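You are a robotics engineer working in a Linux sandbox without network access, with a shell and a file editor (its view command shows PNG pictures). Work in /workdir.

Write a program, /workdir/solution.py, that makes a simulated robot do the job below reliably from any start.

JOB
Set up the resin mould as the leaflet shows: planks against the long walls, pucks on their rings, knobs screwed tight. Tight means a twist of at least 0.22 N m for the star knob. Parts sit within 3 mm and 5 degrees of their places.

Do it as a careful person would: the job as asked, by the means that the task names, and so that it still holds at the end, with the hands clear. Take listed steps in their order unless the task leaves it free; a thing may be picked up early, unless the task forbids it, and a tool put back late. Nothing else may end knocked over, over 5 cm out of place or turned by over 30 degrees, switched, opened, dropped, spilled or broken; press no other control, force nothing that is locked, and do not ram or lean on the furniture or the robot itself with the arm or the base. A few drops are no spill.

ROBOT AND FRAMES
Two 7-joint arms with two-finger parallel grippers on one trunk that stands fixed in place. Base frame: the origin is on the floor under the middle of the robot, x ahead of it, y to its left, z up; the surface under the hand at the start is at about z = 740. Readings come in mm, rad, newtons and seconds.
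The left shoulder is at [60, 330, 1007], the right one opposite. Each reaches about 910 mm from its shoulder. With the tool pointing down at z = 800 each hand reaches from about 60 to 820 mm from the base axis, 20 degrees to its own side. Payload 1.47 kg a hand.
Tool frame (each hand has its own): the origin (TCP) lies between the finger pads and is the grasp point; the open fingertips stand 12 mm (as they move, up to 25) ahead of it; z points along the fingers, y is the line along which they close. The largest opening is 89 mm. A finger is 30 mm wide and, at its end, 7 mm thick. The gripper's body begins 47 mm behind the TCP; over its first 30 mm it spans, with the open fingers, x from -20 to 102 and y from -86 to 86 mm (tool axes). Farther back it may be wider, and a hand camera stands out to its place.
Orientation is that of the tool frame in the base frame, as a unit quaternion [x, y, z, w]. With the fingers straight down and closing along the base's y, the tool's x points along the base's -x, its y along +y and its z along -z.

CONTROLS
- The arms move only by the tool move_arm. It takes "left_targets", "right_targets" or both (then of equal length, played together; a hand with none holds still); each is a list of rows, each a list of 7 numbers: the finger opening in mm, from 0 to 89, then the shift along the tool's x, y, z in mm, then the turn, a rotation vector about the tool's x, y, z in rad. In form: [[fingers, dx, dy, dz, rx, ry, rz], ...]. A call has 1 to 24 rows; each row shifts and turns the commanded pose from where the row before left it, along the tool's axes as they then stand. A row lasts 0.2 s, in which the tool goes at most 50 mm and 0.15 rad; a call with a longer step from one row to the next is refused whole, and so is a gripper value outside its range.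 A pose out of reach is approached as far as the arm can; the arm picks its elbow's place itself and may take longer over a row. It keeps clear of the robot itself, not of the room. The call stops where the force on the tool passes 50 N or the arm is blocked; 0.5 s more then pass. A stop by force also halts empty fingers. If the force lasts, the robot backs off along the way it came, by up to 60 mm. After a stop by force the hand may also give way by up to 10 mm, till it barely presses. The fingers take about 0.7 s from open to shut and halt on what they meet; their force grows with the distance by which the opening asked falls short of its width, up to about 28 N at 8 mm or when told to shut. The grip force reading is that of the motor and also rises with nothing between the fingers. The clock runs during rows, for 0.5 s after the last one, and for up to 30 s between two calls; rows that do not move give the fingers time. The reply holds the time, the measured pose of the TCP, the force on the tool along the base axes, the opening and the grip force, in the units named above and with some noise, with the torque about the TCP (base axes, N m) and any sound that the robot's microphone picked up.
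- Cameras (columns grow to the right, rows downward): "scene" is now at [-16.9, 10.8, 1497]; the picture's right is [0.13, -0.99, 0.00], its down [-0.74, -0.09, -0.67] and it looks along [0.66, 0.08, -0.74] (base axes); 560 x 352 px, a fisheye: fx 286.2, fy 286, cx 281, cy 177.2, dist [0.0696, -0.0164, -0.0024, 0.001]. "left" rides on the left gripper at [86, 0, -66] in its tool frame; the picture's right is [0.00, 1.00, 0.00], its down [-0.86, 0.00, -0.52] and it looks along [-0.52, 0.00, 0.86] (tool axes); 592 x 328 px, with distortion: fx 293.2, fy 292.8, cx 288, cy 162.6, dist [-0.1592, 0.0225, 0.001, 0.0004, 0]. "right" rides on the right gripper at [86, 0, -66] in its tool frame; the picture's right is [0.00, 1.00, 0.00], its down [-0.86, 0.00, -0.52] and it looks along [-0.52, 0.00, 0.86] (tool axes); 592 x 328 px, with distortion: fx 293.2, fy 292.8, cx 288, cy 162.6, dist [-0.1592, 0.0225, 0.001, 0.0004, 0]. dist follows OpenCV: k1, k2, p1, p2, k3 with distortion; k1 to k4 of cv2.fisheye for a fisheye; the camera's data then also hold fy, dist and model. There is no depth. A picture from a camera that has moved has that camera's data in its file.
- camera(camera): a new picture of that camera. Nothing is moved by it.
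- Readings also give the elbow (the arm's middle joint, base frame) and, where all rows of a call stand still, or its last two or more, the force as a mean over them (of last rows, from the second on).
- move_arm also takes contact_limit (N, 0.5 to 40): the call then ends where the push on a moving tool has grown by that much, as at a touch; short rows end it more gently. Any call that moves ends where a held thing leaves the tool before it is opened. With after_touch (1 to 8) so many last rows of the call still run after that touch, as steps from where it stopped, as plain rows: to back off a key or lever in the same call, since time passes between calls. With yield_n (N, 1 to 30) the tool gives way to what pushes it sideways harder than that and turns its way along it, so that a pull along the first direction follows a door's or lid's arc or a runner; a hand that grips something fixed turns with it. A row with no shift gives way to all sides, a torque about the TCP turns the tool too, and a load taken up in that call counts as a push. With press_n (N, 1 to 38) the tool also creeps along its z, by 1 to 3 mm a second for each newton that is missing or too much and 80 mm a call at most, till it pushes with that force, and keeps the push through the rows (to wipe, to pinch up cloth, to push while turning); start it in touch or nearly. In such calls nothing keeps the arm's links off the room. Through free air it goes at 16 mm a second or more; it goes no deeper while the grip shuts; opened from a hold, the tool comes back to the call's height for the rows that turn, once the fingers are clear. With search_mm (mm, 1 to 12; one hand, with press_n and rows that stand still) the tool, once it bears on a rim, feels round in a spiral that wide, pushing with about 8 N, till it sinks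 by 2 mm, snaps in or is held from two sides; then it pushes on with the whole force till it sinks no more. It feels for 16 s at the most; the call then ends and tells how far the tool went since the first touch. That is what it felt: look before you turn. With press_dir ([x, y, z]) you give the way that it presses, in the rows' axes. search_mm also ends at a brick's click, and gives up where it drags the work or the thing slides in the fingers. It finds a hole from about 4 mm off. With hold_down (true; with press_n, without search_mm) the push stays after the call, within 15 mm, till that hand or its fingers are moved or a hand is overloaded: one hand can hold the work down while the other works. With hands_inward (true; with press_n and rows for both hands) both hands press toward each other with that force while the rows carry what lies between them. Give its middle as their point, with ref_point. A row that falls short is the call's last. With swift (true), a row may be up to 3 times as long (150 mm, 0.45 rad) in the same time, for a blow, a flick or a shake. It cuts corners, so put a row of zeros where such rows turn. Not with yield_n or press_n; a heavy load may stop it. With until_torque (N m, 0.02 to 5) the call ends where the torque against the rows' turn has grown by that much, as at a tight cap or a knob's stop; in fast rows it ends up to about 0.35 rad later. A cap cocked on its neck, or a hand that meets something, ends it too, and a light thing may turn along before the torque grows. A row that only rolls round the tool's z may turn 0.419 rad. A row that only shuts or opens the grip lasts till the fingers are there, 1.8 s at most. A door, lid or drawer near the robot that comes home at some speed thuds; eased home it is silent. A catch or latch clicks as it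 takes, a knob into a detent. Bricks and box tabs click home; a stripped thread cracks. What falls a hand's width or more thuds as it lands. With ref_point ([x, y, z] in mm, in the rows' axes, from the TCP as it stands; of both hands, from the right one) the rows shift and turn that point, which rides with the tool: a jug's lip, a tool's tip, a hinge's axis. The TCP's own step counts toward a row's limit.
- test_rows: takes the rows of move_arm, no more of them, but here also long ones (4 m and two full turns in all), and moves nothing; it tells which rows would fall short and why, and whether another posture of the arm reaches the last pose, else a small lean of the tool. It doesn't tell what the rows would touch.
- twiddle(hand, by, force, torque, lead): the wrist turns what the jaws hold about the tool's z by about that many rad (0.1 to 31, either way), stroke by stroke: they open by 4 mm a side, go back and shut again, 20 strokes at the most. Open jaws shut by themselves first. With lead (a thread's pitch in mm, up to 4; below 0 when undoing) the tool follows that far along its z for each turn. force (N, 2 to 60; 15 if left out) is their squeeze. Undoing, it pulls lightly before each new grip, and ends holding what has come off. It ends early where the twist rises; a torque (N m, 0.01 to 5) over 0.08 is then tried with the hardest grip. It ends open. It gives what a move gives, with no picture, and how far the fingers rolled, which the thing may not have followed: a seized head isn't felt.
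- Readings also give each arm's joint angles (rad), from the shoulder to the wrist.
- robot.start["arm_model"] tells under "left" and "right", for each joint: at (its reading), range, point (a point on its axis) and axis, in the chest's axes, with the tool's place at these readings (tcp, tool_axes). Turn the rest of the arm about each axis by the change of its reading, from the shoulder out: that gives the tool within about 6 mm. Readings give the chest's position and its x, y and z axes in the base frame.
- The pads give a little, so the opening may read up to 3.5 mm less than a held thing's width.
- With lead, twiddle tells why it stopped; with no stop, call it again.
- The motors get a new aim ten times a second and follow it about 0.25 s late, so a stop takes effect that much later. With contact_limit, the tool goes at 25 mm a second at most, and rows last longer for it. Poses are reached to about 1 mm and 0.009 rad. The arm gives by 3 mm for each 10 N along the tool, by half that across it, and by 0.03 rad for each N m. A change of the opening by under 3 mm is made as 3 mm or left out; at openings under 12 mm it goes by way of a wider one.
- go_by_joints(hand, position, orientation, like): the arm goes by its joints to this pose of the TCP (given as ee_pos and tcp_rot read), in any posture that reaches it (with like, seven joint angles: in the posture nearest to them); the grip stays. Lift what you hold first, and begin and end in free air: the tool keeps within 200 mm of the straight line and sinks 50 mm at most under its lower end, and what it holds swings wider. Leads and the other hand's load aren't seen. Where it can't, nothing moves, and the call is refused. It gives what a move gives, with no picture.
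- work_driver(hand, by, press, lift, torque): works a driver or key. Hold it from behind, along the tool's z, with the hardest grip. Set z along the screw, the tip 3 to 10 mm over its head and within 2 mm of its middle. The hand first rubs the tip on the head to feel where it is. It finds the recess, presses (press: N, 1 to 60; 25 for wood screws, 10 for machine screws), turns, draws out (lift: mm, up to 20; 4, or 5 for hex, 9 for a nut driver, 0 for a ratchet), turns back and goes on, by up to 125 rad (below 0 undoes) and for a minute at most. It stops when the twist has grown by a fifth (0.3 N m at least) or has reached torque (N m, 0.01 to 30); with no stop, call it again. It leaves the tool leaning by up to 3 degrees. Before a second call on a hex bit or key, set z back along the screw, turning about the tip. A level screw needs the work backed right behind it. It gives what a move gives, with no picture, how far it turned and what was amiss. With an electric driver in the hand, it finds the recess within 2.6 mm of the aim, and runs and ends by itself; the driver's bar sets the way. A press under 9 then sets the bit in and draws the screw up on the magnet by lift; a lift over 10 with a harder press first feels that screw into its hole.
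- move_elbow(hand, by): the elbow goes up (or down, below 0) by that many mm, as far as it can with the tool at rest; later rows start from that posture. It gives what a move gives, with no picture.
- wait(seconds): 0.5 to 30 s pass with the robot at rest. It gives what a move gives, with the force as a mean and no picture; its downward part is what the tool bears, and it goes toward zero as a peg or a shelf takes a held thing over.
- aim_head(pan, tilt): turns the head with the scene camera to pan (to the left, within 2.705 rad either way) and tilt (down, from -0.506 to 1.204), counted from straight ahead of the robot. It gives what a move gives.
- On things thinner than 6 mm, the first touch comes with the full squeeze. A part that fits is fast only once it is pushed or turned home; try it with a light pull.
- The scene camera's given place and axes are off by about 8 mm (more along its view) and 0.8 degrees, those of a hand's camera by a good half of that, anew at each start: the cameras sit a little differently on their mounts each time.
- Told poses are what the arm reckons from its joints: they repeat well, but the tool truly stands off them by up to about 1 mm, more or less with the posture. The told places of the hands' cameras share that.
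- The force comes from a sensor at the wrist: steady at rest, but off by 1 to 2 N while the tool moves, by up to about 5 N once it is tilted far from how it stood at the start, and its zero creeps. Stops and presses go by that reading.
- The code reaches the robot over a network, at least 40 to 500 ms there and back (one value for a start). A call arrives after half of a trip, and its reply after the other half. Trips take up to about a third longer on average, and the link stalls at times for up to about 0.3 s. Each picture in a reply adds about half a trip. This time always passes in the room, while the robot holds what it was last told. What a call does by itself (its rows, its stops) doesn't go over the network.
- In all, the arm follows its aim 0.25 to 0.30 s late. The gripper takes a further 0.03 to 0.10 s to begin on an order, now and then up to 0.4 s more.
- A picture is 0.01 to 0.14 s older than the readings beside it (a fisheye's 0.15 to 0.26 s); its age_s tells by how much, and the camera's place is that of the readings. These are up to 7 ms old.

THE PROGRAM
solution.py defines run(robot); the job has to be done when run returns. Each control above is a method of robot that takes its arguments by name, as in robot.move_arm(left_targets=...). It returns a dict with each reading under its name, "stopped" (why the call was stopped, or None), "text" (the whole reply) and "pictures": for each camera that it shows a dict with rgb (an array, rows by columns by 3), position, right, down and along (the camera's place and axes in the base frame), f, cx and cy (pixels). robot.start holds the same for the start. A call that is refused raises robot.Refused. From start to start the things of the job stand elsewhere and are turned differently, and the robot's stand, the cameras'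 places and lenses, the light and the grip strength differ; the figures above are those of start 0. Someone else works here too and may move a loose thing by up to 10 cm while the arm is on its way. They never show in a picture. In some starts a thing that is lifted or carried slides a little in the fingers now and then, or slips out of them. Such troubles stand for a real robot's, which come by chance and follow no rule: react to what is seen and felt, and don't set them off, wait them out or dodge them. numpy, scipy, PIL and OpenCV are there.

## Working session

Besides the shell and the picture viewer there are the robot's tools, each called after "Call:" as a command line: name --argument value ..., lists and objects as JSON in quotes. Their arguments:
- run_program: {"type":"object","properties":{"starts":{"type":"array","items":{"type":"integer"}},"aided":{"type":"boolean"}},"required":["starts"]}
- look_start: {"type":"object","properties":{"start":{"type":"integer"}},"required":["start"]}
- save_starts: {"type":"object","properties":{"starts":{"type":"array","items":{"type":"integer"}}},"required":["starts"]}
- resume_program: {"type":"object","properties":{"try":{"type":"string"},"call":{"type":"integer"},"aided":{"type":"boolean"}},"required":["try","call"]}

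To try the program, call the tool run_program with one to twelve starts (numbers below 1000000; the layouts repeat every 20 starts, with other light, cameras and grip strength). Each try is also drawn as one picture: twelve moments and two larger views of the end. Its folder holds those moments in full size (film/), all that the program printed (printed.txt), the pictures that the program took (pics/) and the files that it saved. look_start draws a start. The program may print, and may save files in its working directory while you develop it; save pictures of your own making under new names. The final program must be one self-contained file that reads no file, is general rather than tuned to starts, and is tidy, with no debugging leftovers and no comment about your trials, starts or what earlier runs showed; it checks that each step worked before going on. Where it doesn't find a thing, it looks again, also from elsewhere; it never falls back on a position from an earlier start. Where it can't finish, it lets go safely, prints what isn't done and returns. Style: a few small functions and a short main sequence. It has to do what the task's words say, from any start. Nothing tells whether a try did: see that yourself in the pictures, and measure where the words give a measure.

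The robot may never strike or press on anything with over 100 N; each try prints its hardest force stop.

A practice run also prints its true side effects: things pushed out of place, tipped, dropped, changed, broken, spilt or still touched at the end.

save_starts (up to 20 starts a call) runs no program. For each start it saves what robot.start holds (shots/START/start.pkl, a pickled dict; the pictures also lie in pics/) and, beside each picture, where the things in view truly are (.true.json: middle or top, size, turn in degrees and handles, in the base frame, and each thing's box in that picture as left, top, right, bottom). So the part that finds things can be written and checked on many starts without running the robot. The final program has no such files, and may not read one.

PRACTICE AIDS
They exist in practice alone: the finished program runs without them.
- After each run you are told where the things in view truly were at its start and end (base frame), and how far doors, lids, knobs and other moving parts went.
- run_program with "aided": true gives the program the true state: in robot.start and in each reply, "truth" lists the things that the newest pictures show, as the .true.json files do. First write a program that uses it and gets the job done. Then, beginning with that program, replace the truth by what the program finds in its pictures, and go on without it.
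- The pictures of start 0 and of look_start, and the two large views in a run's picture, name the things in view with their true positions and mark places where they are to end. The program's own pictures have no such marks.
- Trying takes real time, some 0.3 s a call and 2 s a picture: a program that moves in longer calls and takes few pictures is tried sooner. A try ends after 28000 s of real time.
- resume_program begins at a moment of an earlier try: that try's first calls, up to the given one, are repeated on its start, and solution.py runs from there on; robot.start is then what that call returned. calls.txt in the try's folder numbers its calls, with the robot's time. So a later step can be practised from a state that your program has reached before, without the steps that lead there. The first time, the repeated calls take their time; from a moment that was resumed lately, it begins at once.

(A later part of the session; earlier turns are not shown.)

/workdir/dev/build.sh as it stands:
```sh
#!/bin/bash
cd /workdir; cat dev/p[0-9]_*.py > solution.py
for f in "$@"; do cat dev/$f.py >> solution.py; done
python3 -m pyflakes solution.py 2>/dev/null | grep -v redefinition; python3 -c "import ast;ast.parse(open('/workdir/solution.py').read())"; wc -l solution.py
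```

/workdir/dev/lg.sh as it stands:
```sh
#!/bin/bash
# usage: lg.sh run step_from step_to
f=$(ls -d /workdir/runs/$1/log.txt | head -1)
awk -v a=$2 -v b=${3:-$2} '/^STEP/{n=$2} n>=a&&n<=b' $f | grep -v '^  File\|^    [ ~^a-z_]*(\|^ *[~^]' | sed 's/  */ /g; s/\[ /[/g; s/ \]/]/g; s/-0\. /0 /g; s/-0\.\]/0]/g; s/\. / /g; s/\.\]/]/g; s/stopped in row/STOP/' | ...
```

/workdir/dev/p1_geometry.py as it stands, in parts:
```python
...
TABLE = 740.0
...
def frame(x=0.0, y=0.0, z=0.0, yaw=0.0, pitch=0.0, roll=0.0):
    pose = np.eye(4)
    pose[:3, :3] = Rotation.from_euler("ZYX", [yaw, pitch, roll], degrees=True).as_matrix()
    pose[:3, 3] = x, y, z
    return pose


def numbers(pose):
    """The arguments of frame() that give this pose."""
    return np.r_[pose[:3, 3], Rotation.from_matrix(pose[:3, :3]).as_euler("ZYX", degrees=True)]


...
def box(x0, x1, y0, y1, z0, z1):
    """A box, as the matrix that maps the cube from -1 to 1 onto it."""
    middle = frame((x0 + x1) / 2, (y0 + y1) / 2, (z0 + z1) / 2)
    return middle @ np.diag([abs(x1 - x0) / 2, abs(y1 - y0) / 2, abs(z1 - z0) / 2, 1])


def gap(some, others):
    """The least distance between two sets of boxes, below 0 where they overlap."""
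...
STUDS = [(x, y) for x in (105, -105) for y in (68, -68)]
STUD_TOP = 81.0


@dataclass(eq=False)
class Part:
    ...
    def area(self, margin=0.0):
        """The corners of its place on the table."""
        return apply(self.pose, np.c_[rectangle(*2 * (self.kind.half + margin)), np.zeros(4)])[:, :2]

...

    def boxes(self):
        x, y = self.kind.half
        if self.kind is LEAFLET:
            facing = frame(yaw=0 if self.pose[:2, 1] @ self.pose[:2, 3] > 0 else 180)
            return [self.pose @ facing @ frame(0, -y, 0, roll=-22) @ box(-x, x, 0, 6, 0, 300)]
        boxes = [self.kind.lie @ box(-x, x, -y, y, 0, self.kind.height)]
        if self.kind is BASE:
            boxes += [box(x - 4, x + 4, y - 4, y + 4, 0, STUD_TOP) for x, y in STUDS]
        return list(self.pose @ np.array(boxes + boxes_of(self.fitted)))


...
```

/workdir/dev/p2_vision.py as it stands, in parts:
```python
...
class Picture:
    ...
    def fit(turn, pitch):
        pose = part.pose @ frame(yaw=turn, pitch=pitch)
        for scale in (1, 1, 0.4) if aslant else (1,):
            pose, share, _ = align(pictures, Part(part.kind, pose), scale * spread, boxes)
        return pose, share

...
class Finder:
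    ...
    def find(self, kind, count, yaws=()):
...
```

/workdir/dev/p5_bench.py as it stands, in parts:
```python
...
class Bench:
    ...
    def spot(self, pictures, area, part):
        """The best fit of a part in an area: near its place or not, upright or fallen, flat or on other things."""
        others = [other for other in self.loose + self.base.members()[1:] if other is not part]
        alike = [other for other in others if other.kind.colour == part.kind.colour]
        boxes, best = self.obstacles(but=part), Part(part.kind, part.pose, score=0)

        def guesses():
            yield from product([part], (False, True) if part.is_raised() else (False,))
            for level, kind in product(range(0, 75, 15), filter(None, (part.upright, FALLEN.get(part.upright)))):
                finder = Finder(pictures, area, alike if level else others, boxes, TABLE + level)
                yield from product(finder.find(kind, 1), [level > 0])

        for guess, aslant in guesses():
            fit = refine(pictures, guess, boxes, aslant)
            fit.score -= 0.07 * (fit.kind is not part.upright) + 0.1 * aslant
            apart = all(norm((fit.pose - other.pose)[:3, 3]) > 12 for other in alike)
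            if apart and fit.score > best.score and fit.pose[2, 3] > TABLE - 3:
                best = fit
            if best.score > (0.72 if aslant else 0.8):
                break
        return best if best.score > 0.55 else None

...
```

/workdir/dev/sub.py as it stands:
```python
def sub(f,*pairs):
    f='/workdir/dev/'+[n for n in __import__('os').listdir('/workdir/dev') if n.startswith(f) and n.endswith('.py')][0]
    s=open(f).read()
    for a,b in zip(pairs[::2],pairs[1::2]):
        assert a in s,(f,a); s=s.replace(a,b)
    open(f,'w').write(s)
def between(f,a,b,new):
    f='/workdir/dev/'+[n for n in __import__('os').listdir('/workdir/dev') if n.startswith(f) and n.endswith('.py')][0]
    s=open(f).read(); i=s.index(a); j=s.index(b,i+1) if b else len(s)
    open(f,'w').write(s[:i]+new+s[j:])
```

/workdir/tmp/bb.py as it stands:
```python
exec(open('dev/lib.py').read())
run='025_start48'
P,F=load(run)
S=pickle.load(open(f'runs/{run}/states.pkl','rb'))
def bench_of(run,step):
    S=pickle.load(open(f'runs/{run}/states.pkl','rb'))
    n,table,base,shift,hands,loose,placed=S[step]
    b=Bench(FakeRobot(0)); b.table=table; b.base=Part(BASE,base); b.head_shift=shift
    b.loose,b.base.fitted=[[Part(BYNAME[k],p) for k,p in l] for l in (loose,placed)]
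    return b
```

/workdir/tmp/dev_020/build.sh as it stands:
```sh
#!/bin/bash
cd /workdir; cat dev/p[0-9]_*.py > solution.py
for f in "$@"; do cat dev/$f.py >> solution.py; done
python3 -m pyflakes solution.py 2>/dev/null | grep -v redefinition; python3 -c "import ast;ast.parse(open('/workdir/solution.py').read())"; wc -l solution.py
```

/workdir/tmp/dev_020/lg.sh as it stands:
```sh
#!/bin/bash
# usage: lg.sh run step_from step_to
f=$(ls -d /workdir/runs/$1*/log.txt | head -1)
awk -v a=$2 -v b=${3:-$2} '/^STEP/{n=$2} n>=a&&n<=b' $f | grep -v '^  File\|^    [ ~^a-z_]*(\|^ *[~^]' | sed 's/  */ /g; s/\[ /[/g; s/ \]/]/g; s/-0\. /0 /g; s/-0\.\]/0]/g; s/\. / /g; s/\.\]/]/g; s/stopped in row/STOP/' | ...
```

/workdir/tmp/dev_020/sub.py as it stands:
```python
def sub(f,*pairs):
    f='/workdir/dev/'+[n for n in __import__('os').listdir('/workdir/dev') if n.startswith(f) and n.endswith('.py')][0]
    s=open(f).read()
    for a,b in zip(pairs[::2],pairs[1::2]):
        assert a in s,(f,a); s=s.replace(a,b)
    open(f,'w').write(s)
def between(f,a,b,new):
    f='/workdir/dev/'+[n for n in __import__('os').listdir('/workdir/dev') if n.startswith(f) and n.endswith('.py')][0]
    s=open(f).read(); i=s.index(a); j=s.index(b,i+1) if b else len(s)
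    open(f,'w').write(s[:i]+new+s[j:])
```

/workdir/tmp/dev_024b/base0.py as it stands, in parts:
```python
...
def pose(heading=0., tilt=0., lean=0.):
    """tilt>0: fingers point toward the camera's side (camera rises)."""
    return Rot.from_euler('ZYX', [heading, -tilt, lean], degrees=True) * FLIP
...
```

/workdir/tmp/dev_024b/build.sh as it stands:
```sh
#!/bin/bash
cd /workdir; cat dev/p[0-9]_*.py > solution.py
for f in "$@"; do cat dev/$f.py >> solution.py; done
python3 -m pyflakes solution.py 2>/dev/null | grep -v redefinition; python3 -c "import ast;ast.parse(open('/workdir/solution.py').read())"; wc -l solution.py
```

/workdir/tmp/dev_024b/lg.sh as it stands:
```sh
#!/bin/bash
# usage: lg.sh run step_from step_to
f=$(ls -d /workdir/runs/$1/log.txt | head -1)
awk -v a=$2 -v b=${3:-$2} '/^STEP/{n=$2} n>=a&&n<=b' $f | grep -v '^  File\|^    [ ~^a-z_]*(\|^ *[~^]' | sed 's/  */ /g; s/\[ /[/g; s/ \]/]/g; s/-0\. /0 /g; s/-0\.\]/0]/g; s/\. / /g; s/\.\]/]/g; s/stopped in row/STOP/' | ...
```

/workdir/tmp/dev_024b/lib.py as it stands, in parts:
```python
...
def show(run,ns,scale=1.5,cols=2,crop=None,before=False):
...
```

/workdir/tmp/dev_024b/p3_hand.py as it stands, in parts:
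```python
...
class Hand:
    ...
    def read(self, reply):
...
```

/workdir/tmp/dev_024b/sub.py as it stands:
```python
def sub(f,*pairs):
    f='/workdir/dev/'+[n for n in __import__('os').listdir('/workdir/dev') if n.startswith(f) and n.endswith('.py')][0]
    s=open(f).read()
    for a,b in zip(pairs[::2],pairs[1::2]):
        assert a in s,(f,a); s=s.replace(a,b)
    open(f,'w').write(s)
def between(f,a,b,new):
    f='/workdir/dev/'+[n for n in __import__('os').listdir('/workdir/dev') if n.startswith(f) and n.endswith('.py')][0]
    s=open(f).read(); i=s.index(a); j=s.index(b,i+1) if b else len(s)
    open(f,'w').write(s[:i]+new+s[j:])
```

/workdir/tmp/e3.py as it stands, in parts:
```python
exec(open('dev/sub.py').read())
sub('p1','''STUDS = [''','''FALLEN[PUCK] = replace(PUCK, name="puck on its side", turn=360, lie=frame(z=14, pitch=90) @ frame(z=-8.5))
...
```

View /workdir/tmp/a.png

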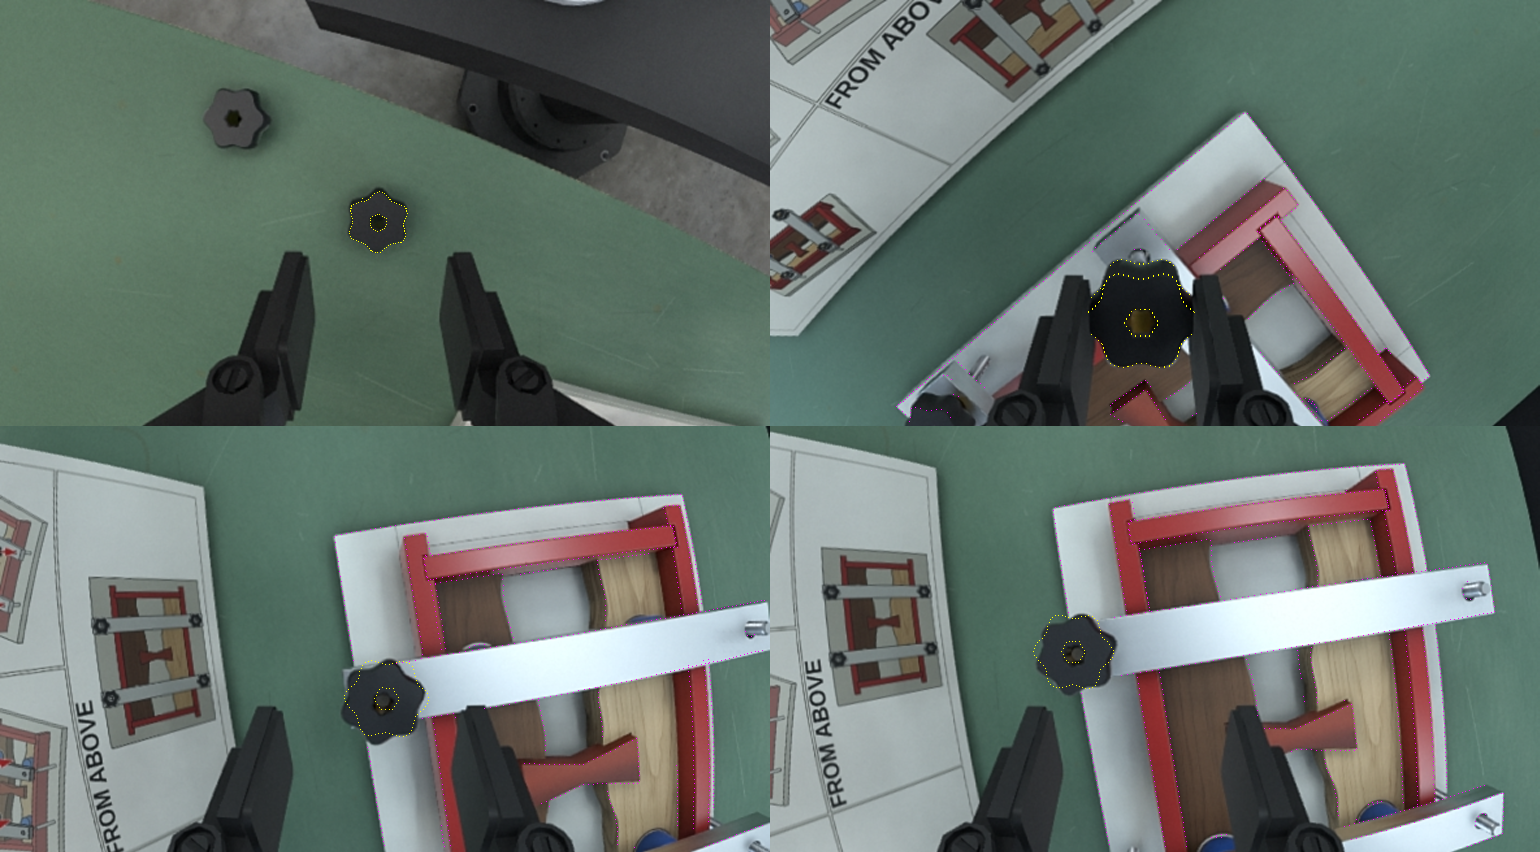

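```bash
cd /workdir; cat > tmp/t.py <<'E'
exec(open('tmp/bb.py').read())
b=bench_of(run,12)
print([p.kind.name for p in b.loose],len(b.base.fitted))
show(run,[78,79],1.3,2)
E
python3 tmp/t.py; dev/lg.sh 025_start48 12 | head -50
```

```text
['clamp bar', 'clamp bar', 'leaflet', 'star knob', 'star knob', 'star knob', 'star knob'] 11
STEP 12 clamp bar [0 68] call 378 base [590.6 -46.4 -6.2]
 379 r 12 [-197.7 -498 260 -28.8 0 0] err [-1.6 0.4 0.9 0 -0.1 -0.2] F [-0.5 -0.1 0.3] T [1 -11 -1] w 34.4 
TRUE pressure puck [533.0, -108.0, 786.0] -133.0 tilt 0 rel [-51 -67 46]
 way right cost 2.3 grasp [32 0 26.8 0 0 0] goal [0 68 55 0 0 0] slack 61 48 40.0 True
 382 r 8 [-51.8 -270.2 123.8 -1.1 0 0] err [1.2 -2.3 0.6 -0.4 -0.3 0] F [-0.7 0.1 0.1] T [-1 -11 0] w 39.5 
 385 r 4 [78.2 -272.8 123.8 -1.1 0 0] err [-0.5 2.6 -0.1 0 0.2 -0.1] F [-0.9 -0.3 0.3] T [4 -15 -1] w 39.5 
 refine 75 clamp bar [-26.7 -207.2 0 7.1] moved [-2.4 0.6 -1.2] 0.94
 refine 75 clamp bar [48.1 -272.4 0 178.4] moved [-1.9 0.2 -0.5] 0.99
 way right cost 1.3 grasp [32 0 26.8 0 0 0] goal [0 68 55 0 0 0] slack 61 48 40.0 True
 388 r 1 [80.1 -273.3 123.8 -1.6 0 0] err [0.6 -0.6 0.3 0.2 0.2 -0.1] F [-0.7 0.2 0.2] T [-3 -11 -1] w 39.5 
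 389 r 2 [80.1 -273.3 51.8 -1.6 0 0] err [0 -0.3 -1.1 0.2 0.1 0.3] F [-0.7 0.2 0.2] T [-4 -11 -1] w 39.5 
 390 r 5 [80.1 -273.3 26.8 -1.6 0 0] err [0 0.6 0.7 0.2 -0.1 -0.1] F [-0.6 -0.2 0.3] T [2 -11 -1] w 39.5 
 391 r 1 [80.1 -272.7 27.5 -1.4 -0.1 -0.1] err [-0.1 -0.3 0.1 -0.5 0.1 0] F [-0.8 -0.6 0.4] T [-2 -29 -5] w 28.0 
 392 r 5 [80 -273.3 124.6 -1.6 0 0] err [-1.2 0 -0.7 0.2 -0.4 0] F [-0.7 0.1 -2.9] T [-4 -19 -1] w 28.0 
 394 r 1 [53.8 -83.6 125.4 -0.9 -0.2 -0.2] err [-0.5 0.7 -0.2 0.1 0 0.1] F [-0.7 -0.1 0.1] T [2 -12 -1] w 43.7 
 395 r 1 [53.3 -82.9 125.2 -0.8 -0.2 -0.1] err [0 -0.1 -0.1 0 0 0] F [-0.8 0.1 0.1] T [-2 -14 -1] w 0.0 
LOST clamp_bar 53.0 -83.0 125.0
TROUBLE staged drop of the clamp bar
DO recover
 396 l 1 [-311 535 262.6 41 0.1 0.1] err [0.3 -0.3 0 -0.1 0.1 0.1] F [0 0.8 -1.2] T [-13 -2 2] w 34.4 
 397 r 1 [53.3 -83 137 -0.8 -0.2 -0.1] err [-0.3 -0.6 -0.2 0 0 0] F [-0.6 0 0] T [-2 -11 0] w 0.0 
 398 r 13 [-197.7 -498 260 -28.8 0 0] err [2.1 -0.7 0 0.1 0.4 0.1] F [-0.1 0.1 0.4] T [-2 -4 -1] w 0.0 
TRUE clamp bar [603.0, -224.0, 763.0] -1.0 tilt 174 rel [32 -175 23]
 base 76 [-0.5 0.3 0.4] 0.83 0.84 True
STEP 12 clamp bar [0 68] call 401 base [590.2 -46 -5.8]
 way right cost 4.3 grasp [32 0 26.8 0 0 0] goal [0 68 55 0 0 0] slack 49 49 40.0 True
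 404 r 11 [81.2 -196.8 123.8 5.8 0 0] err [-0.5 0.6 -1.7 -0.1 0.5 -0.2] F [0 0.4 -0.1] T [-7 -3 -2] w 40.0 
 407 r 2 [6.6 -204.4 123.8 5.8 0 0] err [0.1 -0.7 -0.5 0 0 0.3] F [-0.8 0.1 0.3] T [-1 -12 -2] w 40.0 
 refine 79 star knob [-195.8 -192.6 0 30.5] moved [-0.7 3.8 -20.3] 0.4
 refine 79 clamp bar [-27.8 -207.4 0 6.8] moved [-2.5 0.4 1] 0.7
 refine 79 clamp bar [-27.8 -207.4 0 -173.2] moved [-1.5 -0.5 1.9] 0.7
 refine 79 clamp bar [30.2 -176.2 14.4 4.5 0.4 5.3] moved [-1.6 3.7 -1.3] 0.67
 refine 79 clamp bar [13.6 -201.4 23.8 6.6 3.3 0] moved [-2.6 0.4 -1.3] 0.51
 refine 79 clamp bar [30.6 -182.3 27.3 5.4 4.5 -12] moved [-5.2 17.7 -2.5] 0.35
 refine 79 clamp bar [54.1 -194.2 76.3 7.2 -8.2 -0.3] moved [0.2 -2.7 -0.8] 0.53
 way right cost 3.3 grasp [32 0 26.8 0 0 0] goal [0 68 55 0 0 0] slack 48 49 40.0 True
 410 r 1 [4 -203.7 123.8 6.8 0 0] err [-0.1 0.5 0.8 0.1 0 -0.1] F [-0.7 0.1 0.1] T [-2 -12 -1] w 40.0 
 411 r 2 [4 -203.7 51.8 6.8 0 0] err [-0.1 0 1.9 0.1 -0.1 0] F [-2.4 0.5 5.5] T [6 -16 1] w 40.3 
 412 r 6 [4 -203.7 26.8 6.8 0 0] err [0 -0.3 26.7 0.2 -0.3 0.2] F [-0.9 -0.7 2.3] T [0 -13 -1] w 40.0 STOP 2 (right h 
TROUBLE the fingers met something on their way to the clamp bar
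DO recover
 413 l 1 [-306.3 536.7 262.6 40.5 0.2 0.3] err [-0.1 0 0.1 0 0 0] F [-0.2 0.9 -1.3] T [-14 -4 1] w 34.4 
 414 r 5 [4 -203.9 137 7 -0.3 0.2] err [0.5 1.4 -0.6 0 0 -0.1] F [-0.7 0.4 -0.2] T [-7 -13 -2] w 40.0 
 415 r 10 [-200.9 -496.9 260 -29.2 0 0] err [0.9 0.5 2.4 -0.2 0.2 -0.1] F [-1 0.2 0] T [-2 -16 -1] w 40.0 
 base 80 [-0.2 0.1 0.1] 0.85 0.85 True
STEP 12 clamp bar [0 68] call 417 base [590 -45.9 -5.7]
 way right cost 0.0 grasp [0 0 38.3 0 0 0] goal [45.5 -197.6 0 4.7 0 0] slack 60 60 0.0 True
 420 r 9 [-85.3 -193.3 135.3 4.7 0 0] err [-0.5 -1.7 -1.7 0.1 0.2 -0.5] F [-0.9 0.2 0.2] T [-4 -15 -1] w 0.0 
 423 r 4 [44.2 -182.7 135.3 4.7 0 0] err [-1.3 -0.3 0.5 -0.3 -0.2 0.1] F [-0.5 0.3 -0.3] T [-4 -9 -1] w 0.0 
 refine 83 clamp bar [288.7 -185.5 0 171.9] moved [0 0 0] 0.0
```

View /workdir/tmp/a.png

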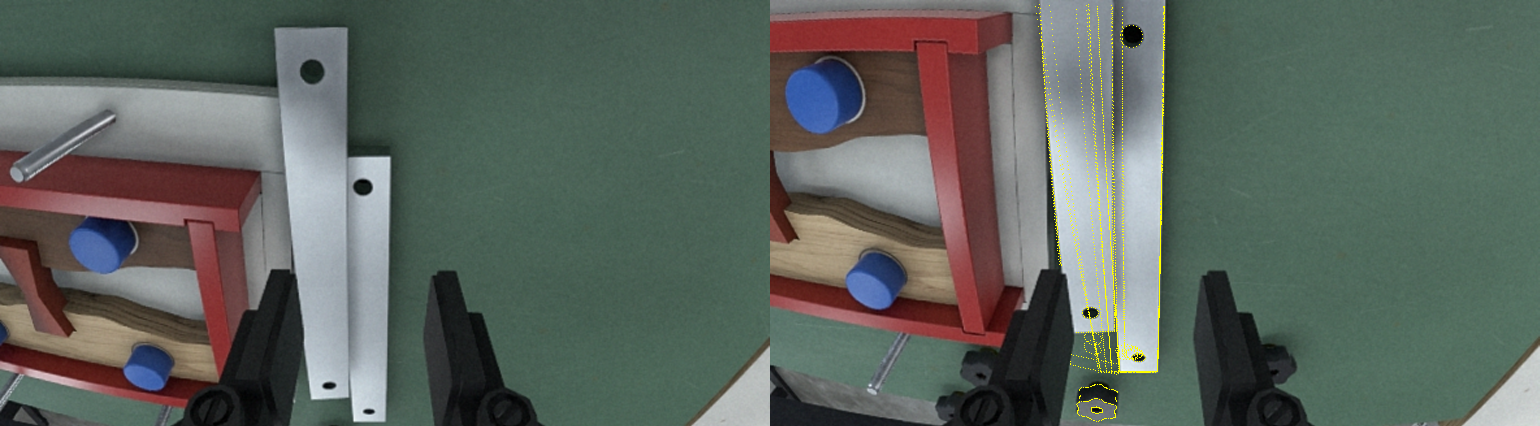

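```bash
cd /workdir; cat > tmp/e.py <<'E'
exec(open('dev/sub.py').read())
sub('p1','''    def boxes(self):
        x, y = self.kind.half
''','''    def rests_on(self, boxes):
        """Whether it lies on the table or on one of the boxes; a stud is too thin to bear it."""
        broad = [b for b in boxes if norm(b[:3, 0]) > 5]
        return self.pose[2, 3] > TABLE - 3 and -8 < gap(self.boxes(), broad + [TABLE_TOP]) < 13

    def boxes(self):
        x, y = self.kind.half
''','''STUD_TOP = 81.0
''','''STUD_TOP = 81.0
TABLE_TOP = box(0, 2000, -2000, 2000, 0, TABLE)
''')
sub('p5','''finder.find(kind, 1), [level > 0])''','''finder.find(kind, 2), [level > 0])''',
'''fit.score > best.score and fit.pose[2, 3] > TABLE - 3:''','''fit.score > best.score and fit.rests_on(boxes):''')
E
python3 tmp/e.py
cat > tmp/t.py <<'E'
exec(open('tmp/bb.py').read())
b=bench_of(run,12)
rel=lambda p: numbers(inv(b.base.pose)@p)
for p in b.loose: print(p.kind.name,rel(p.pose))
part=b.loose[0] if rel(b.loose[0].pose)[1]<-250 else b.loose[1]
_r=refine
def refine(*a):
    r=_r(*a); print('  ',rel(r.pose),round(r.score,2),r.rests_on(a[2])); return r
part.pose=b.base.pose@frame(30,-120,18)
t=time.time()
f=b.spot([P[78],P[79]],part.area(120),part); print(f and (rel(f.pose),f.score),time.time()-t)
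E
python3 tmp/t.py
```

```text
clamp bar [ -27.84 -207.61   -0.      6.56   -0.      0.  ]
clamp bar [ 434.56 -476.03   -0.     88.72   -0.     -0.  ]
leaflet [213.43  26.78   0.    87.32  -0.    -0.  ]
star knob [-235.42  -68.48   -0.     50.6    -0.      0.  ]
star knob [-162.65 -103.55   -0.     50.6    -0.      0.  ]
star knob [-132.31 -320.62   -0.     50.6    -0.      0.  ]
star knob [-192.97 -193.94   -0.     20.6    -0.      0.  ]
   [  23.47 -123.93   18.     -0.6    -0.      0.  ] -0.07 False
   [   5.16 -123.37   20.15   -1.75   -3.01    3.73] 0.1 False
   [  13.74 -177.69   -0.   -175.91    0.     -0.  ] 0.37 True
   [  29.81 -176.49   14.5  -175.76   -0.33   -5.04] 0.67 True
   [112.05 -39.03  38.1   89.22  -0.85  15.02] 0.8 False
   [117.07 -66.6   42.25  90.71   4.24   0.6 ] 0.81 False
   [  43.03 -146.16   13.55  178.84   20.54   -7.79] 0.12 False
   [  29.8  -176.48   14.49 -175.75   -0.34   -5.06] 0.67 True
   [111.92 -67.43  50.17  83.18 -21.2   30.84] 0.5 False
   [  29.81 -176.48   14.51 -175.75   -0.33   -5.1 ] 0.66 True
(array([  29.81, -176.49,   14.5 , -175.76,   -0.33,   -5.04]), np.float64(0.5667063492218527)) 12.223076343536377
```

```bash
cd /workdir; cat > tmp/e.py <<'E'
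exec(open('dev/sub.py').read())
sub('p1','''-8 < gap(self.boxes(), broad + [TABLE_TOP]) < 13''','''abs(gap(self.boxes(), broad + [TABLE_TOP])) < 13''')
sub('p5','''fit.score -= 0.07 * (fit.kind is not part.upright) + 0.1 * aslant''','''fit.score -= 0.07 * ((fit.kind is not part.upright) + aslant)''','(0.72 if aslant else 0.8)','(0.75 if aslant else 0.8)')
E
python3 tmp/e.py; dev/build.sh dbg xdrop
```

```text
1625 solution.py
```

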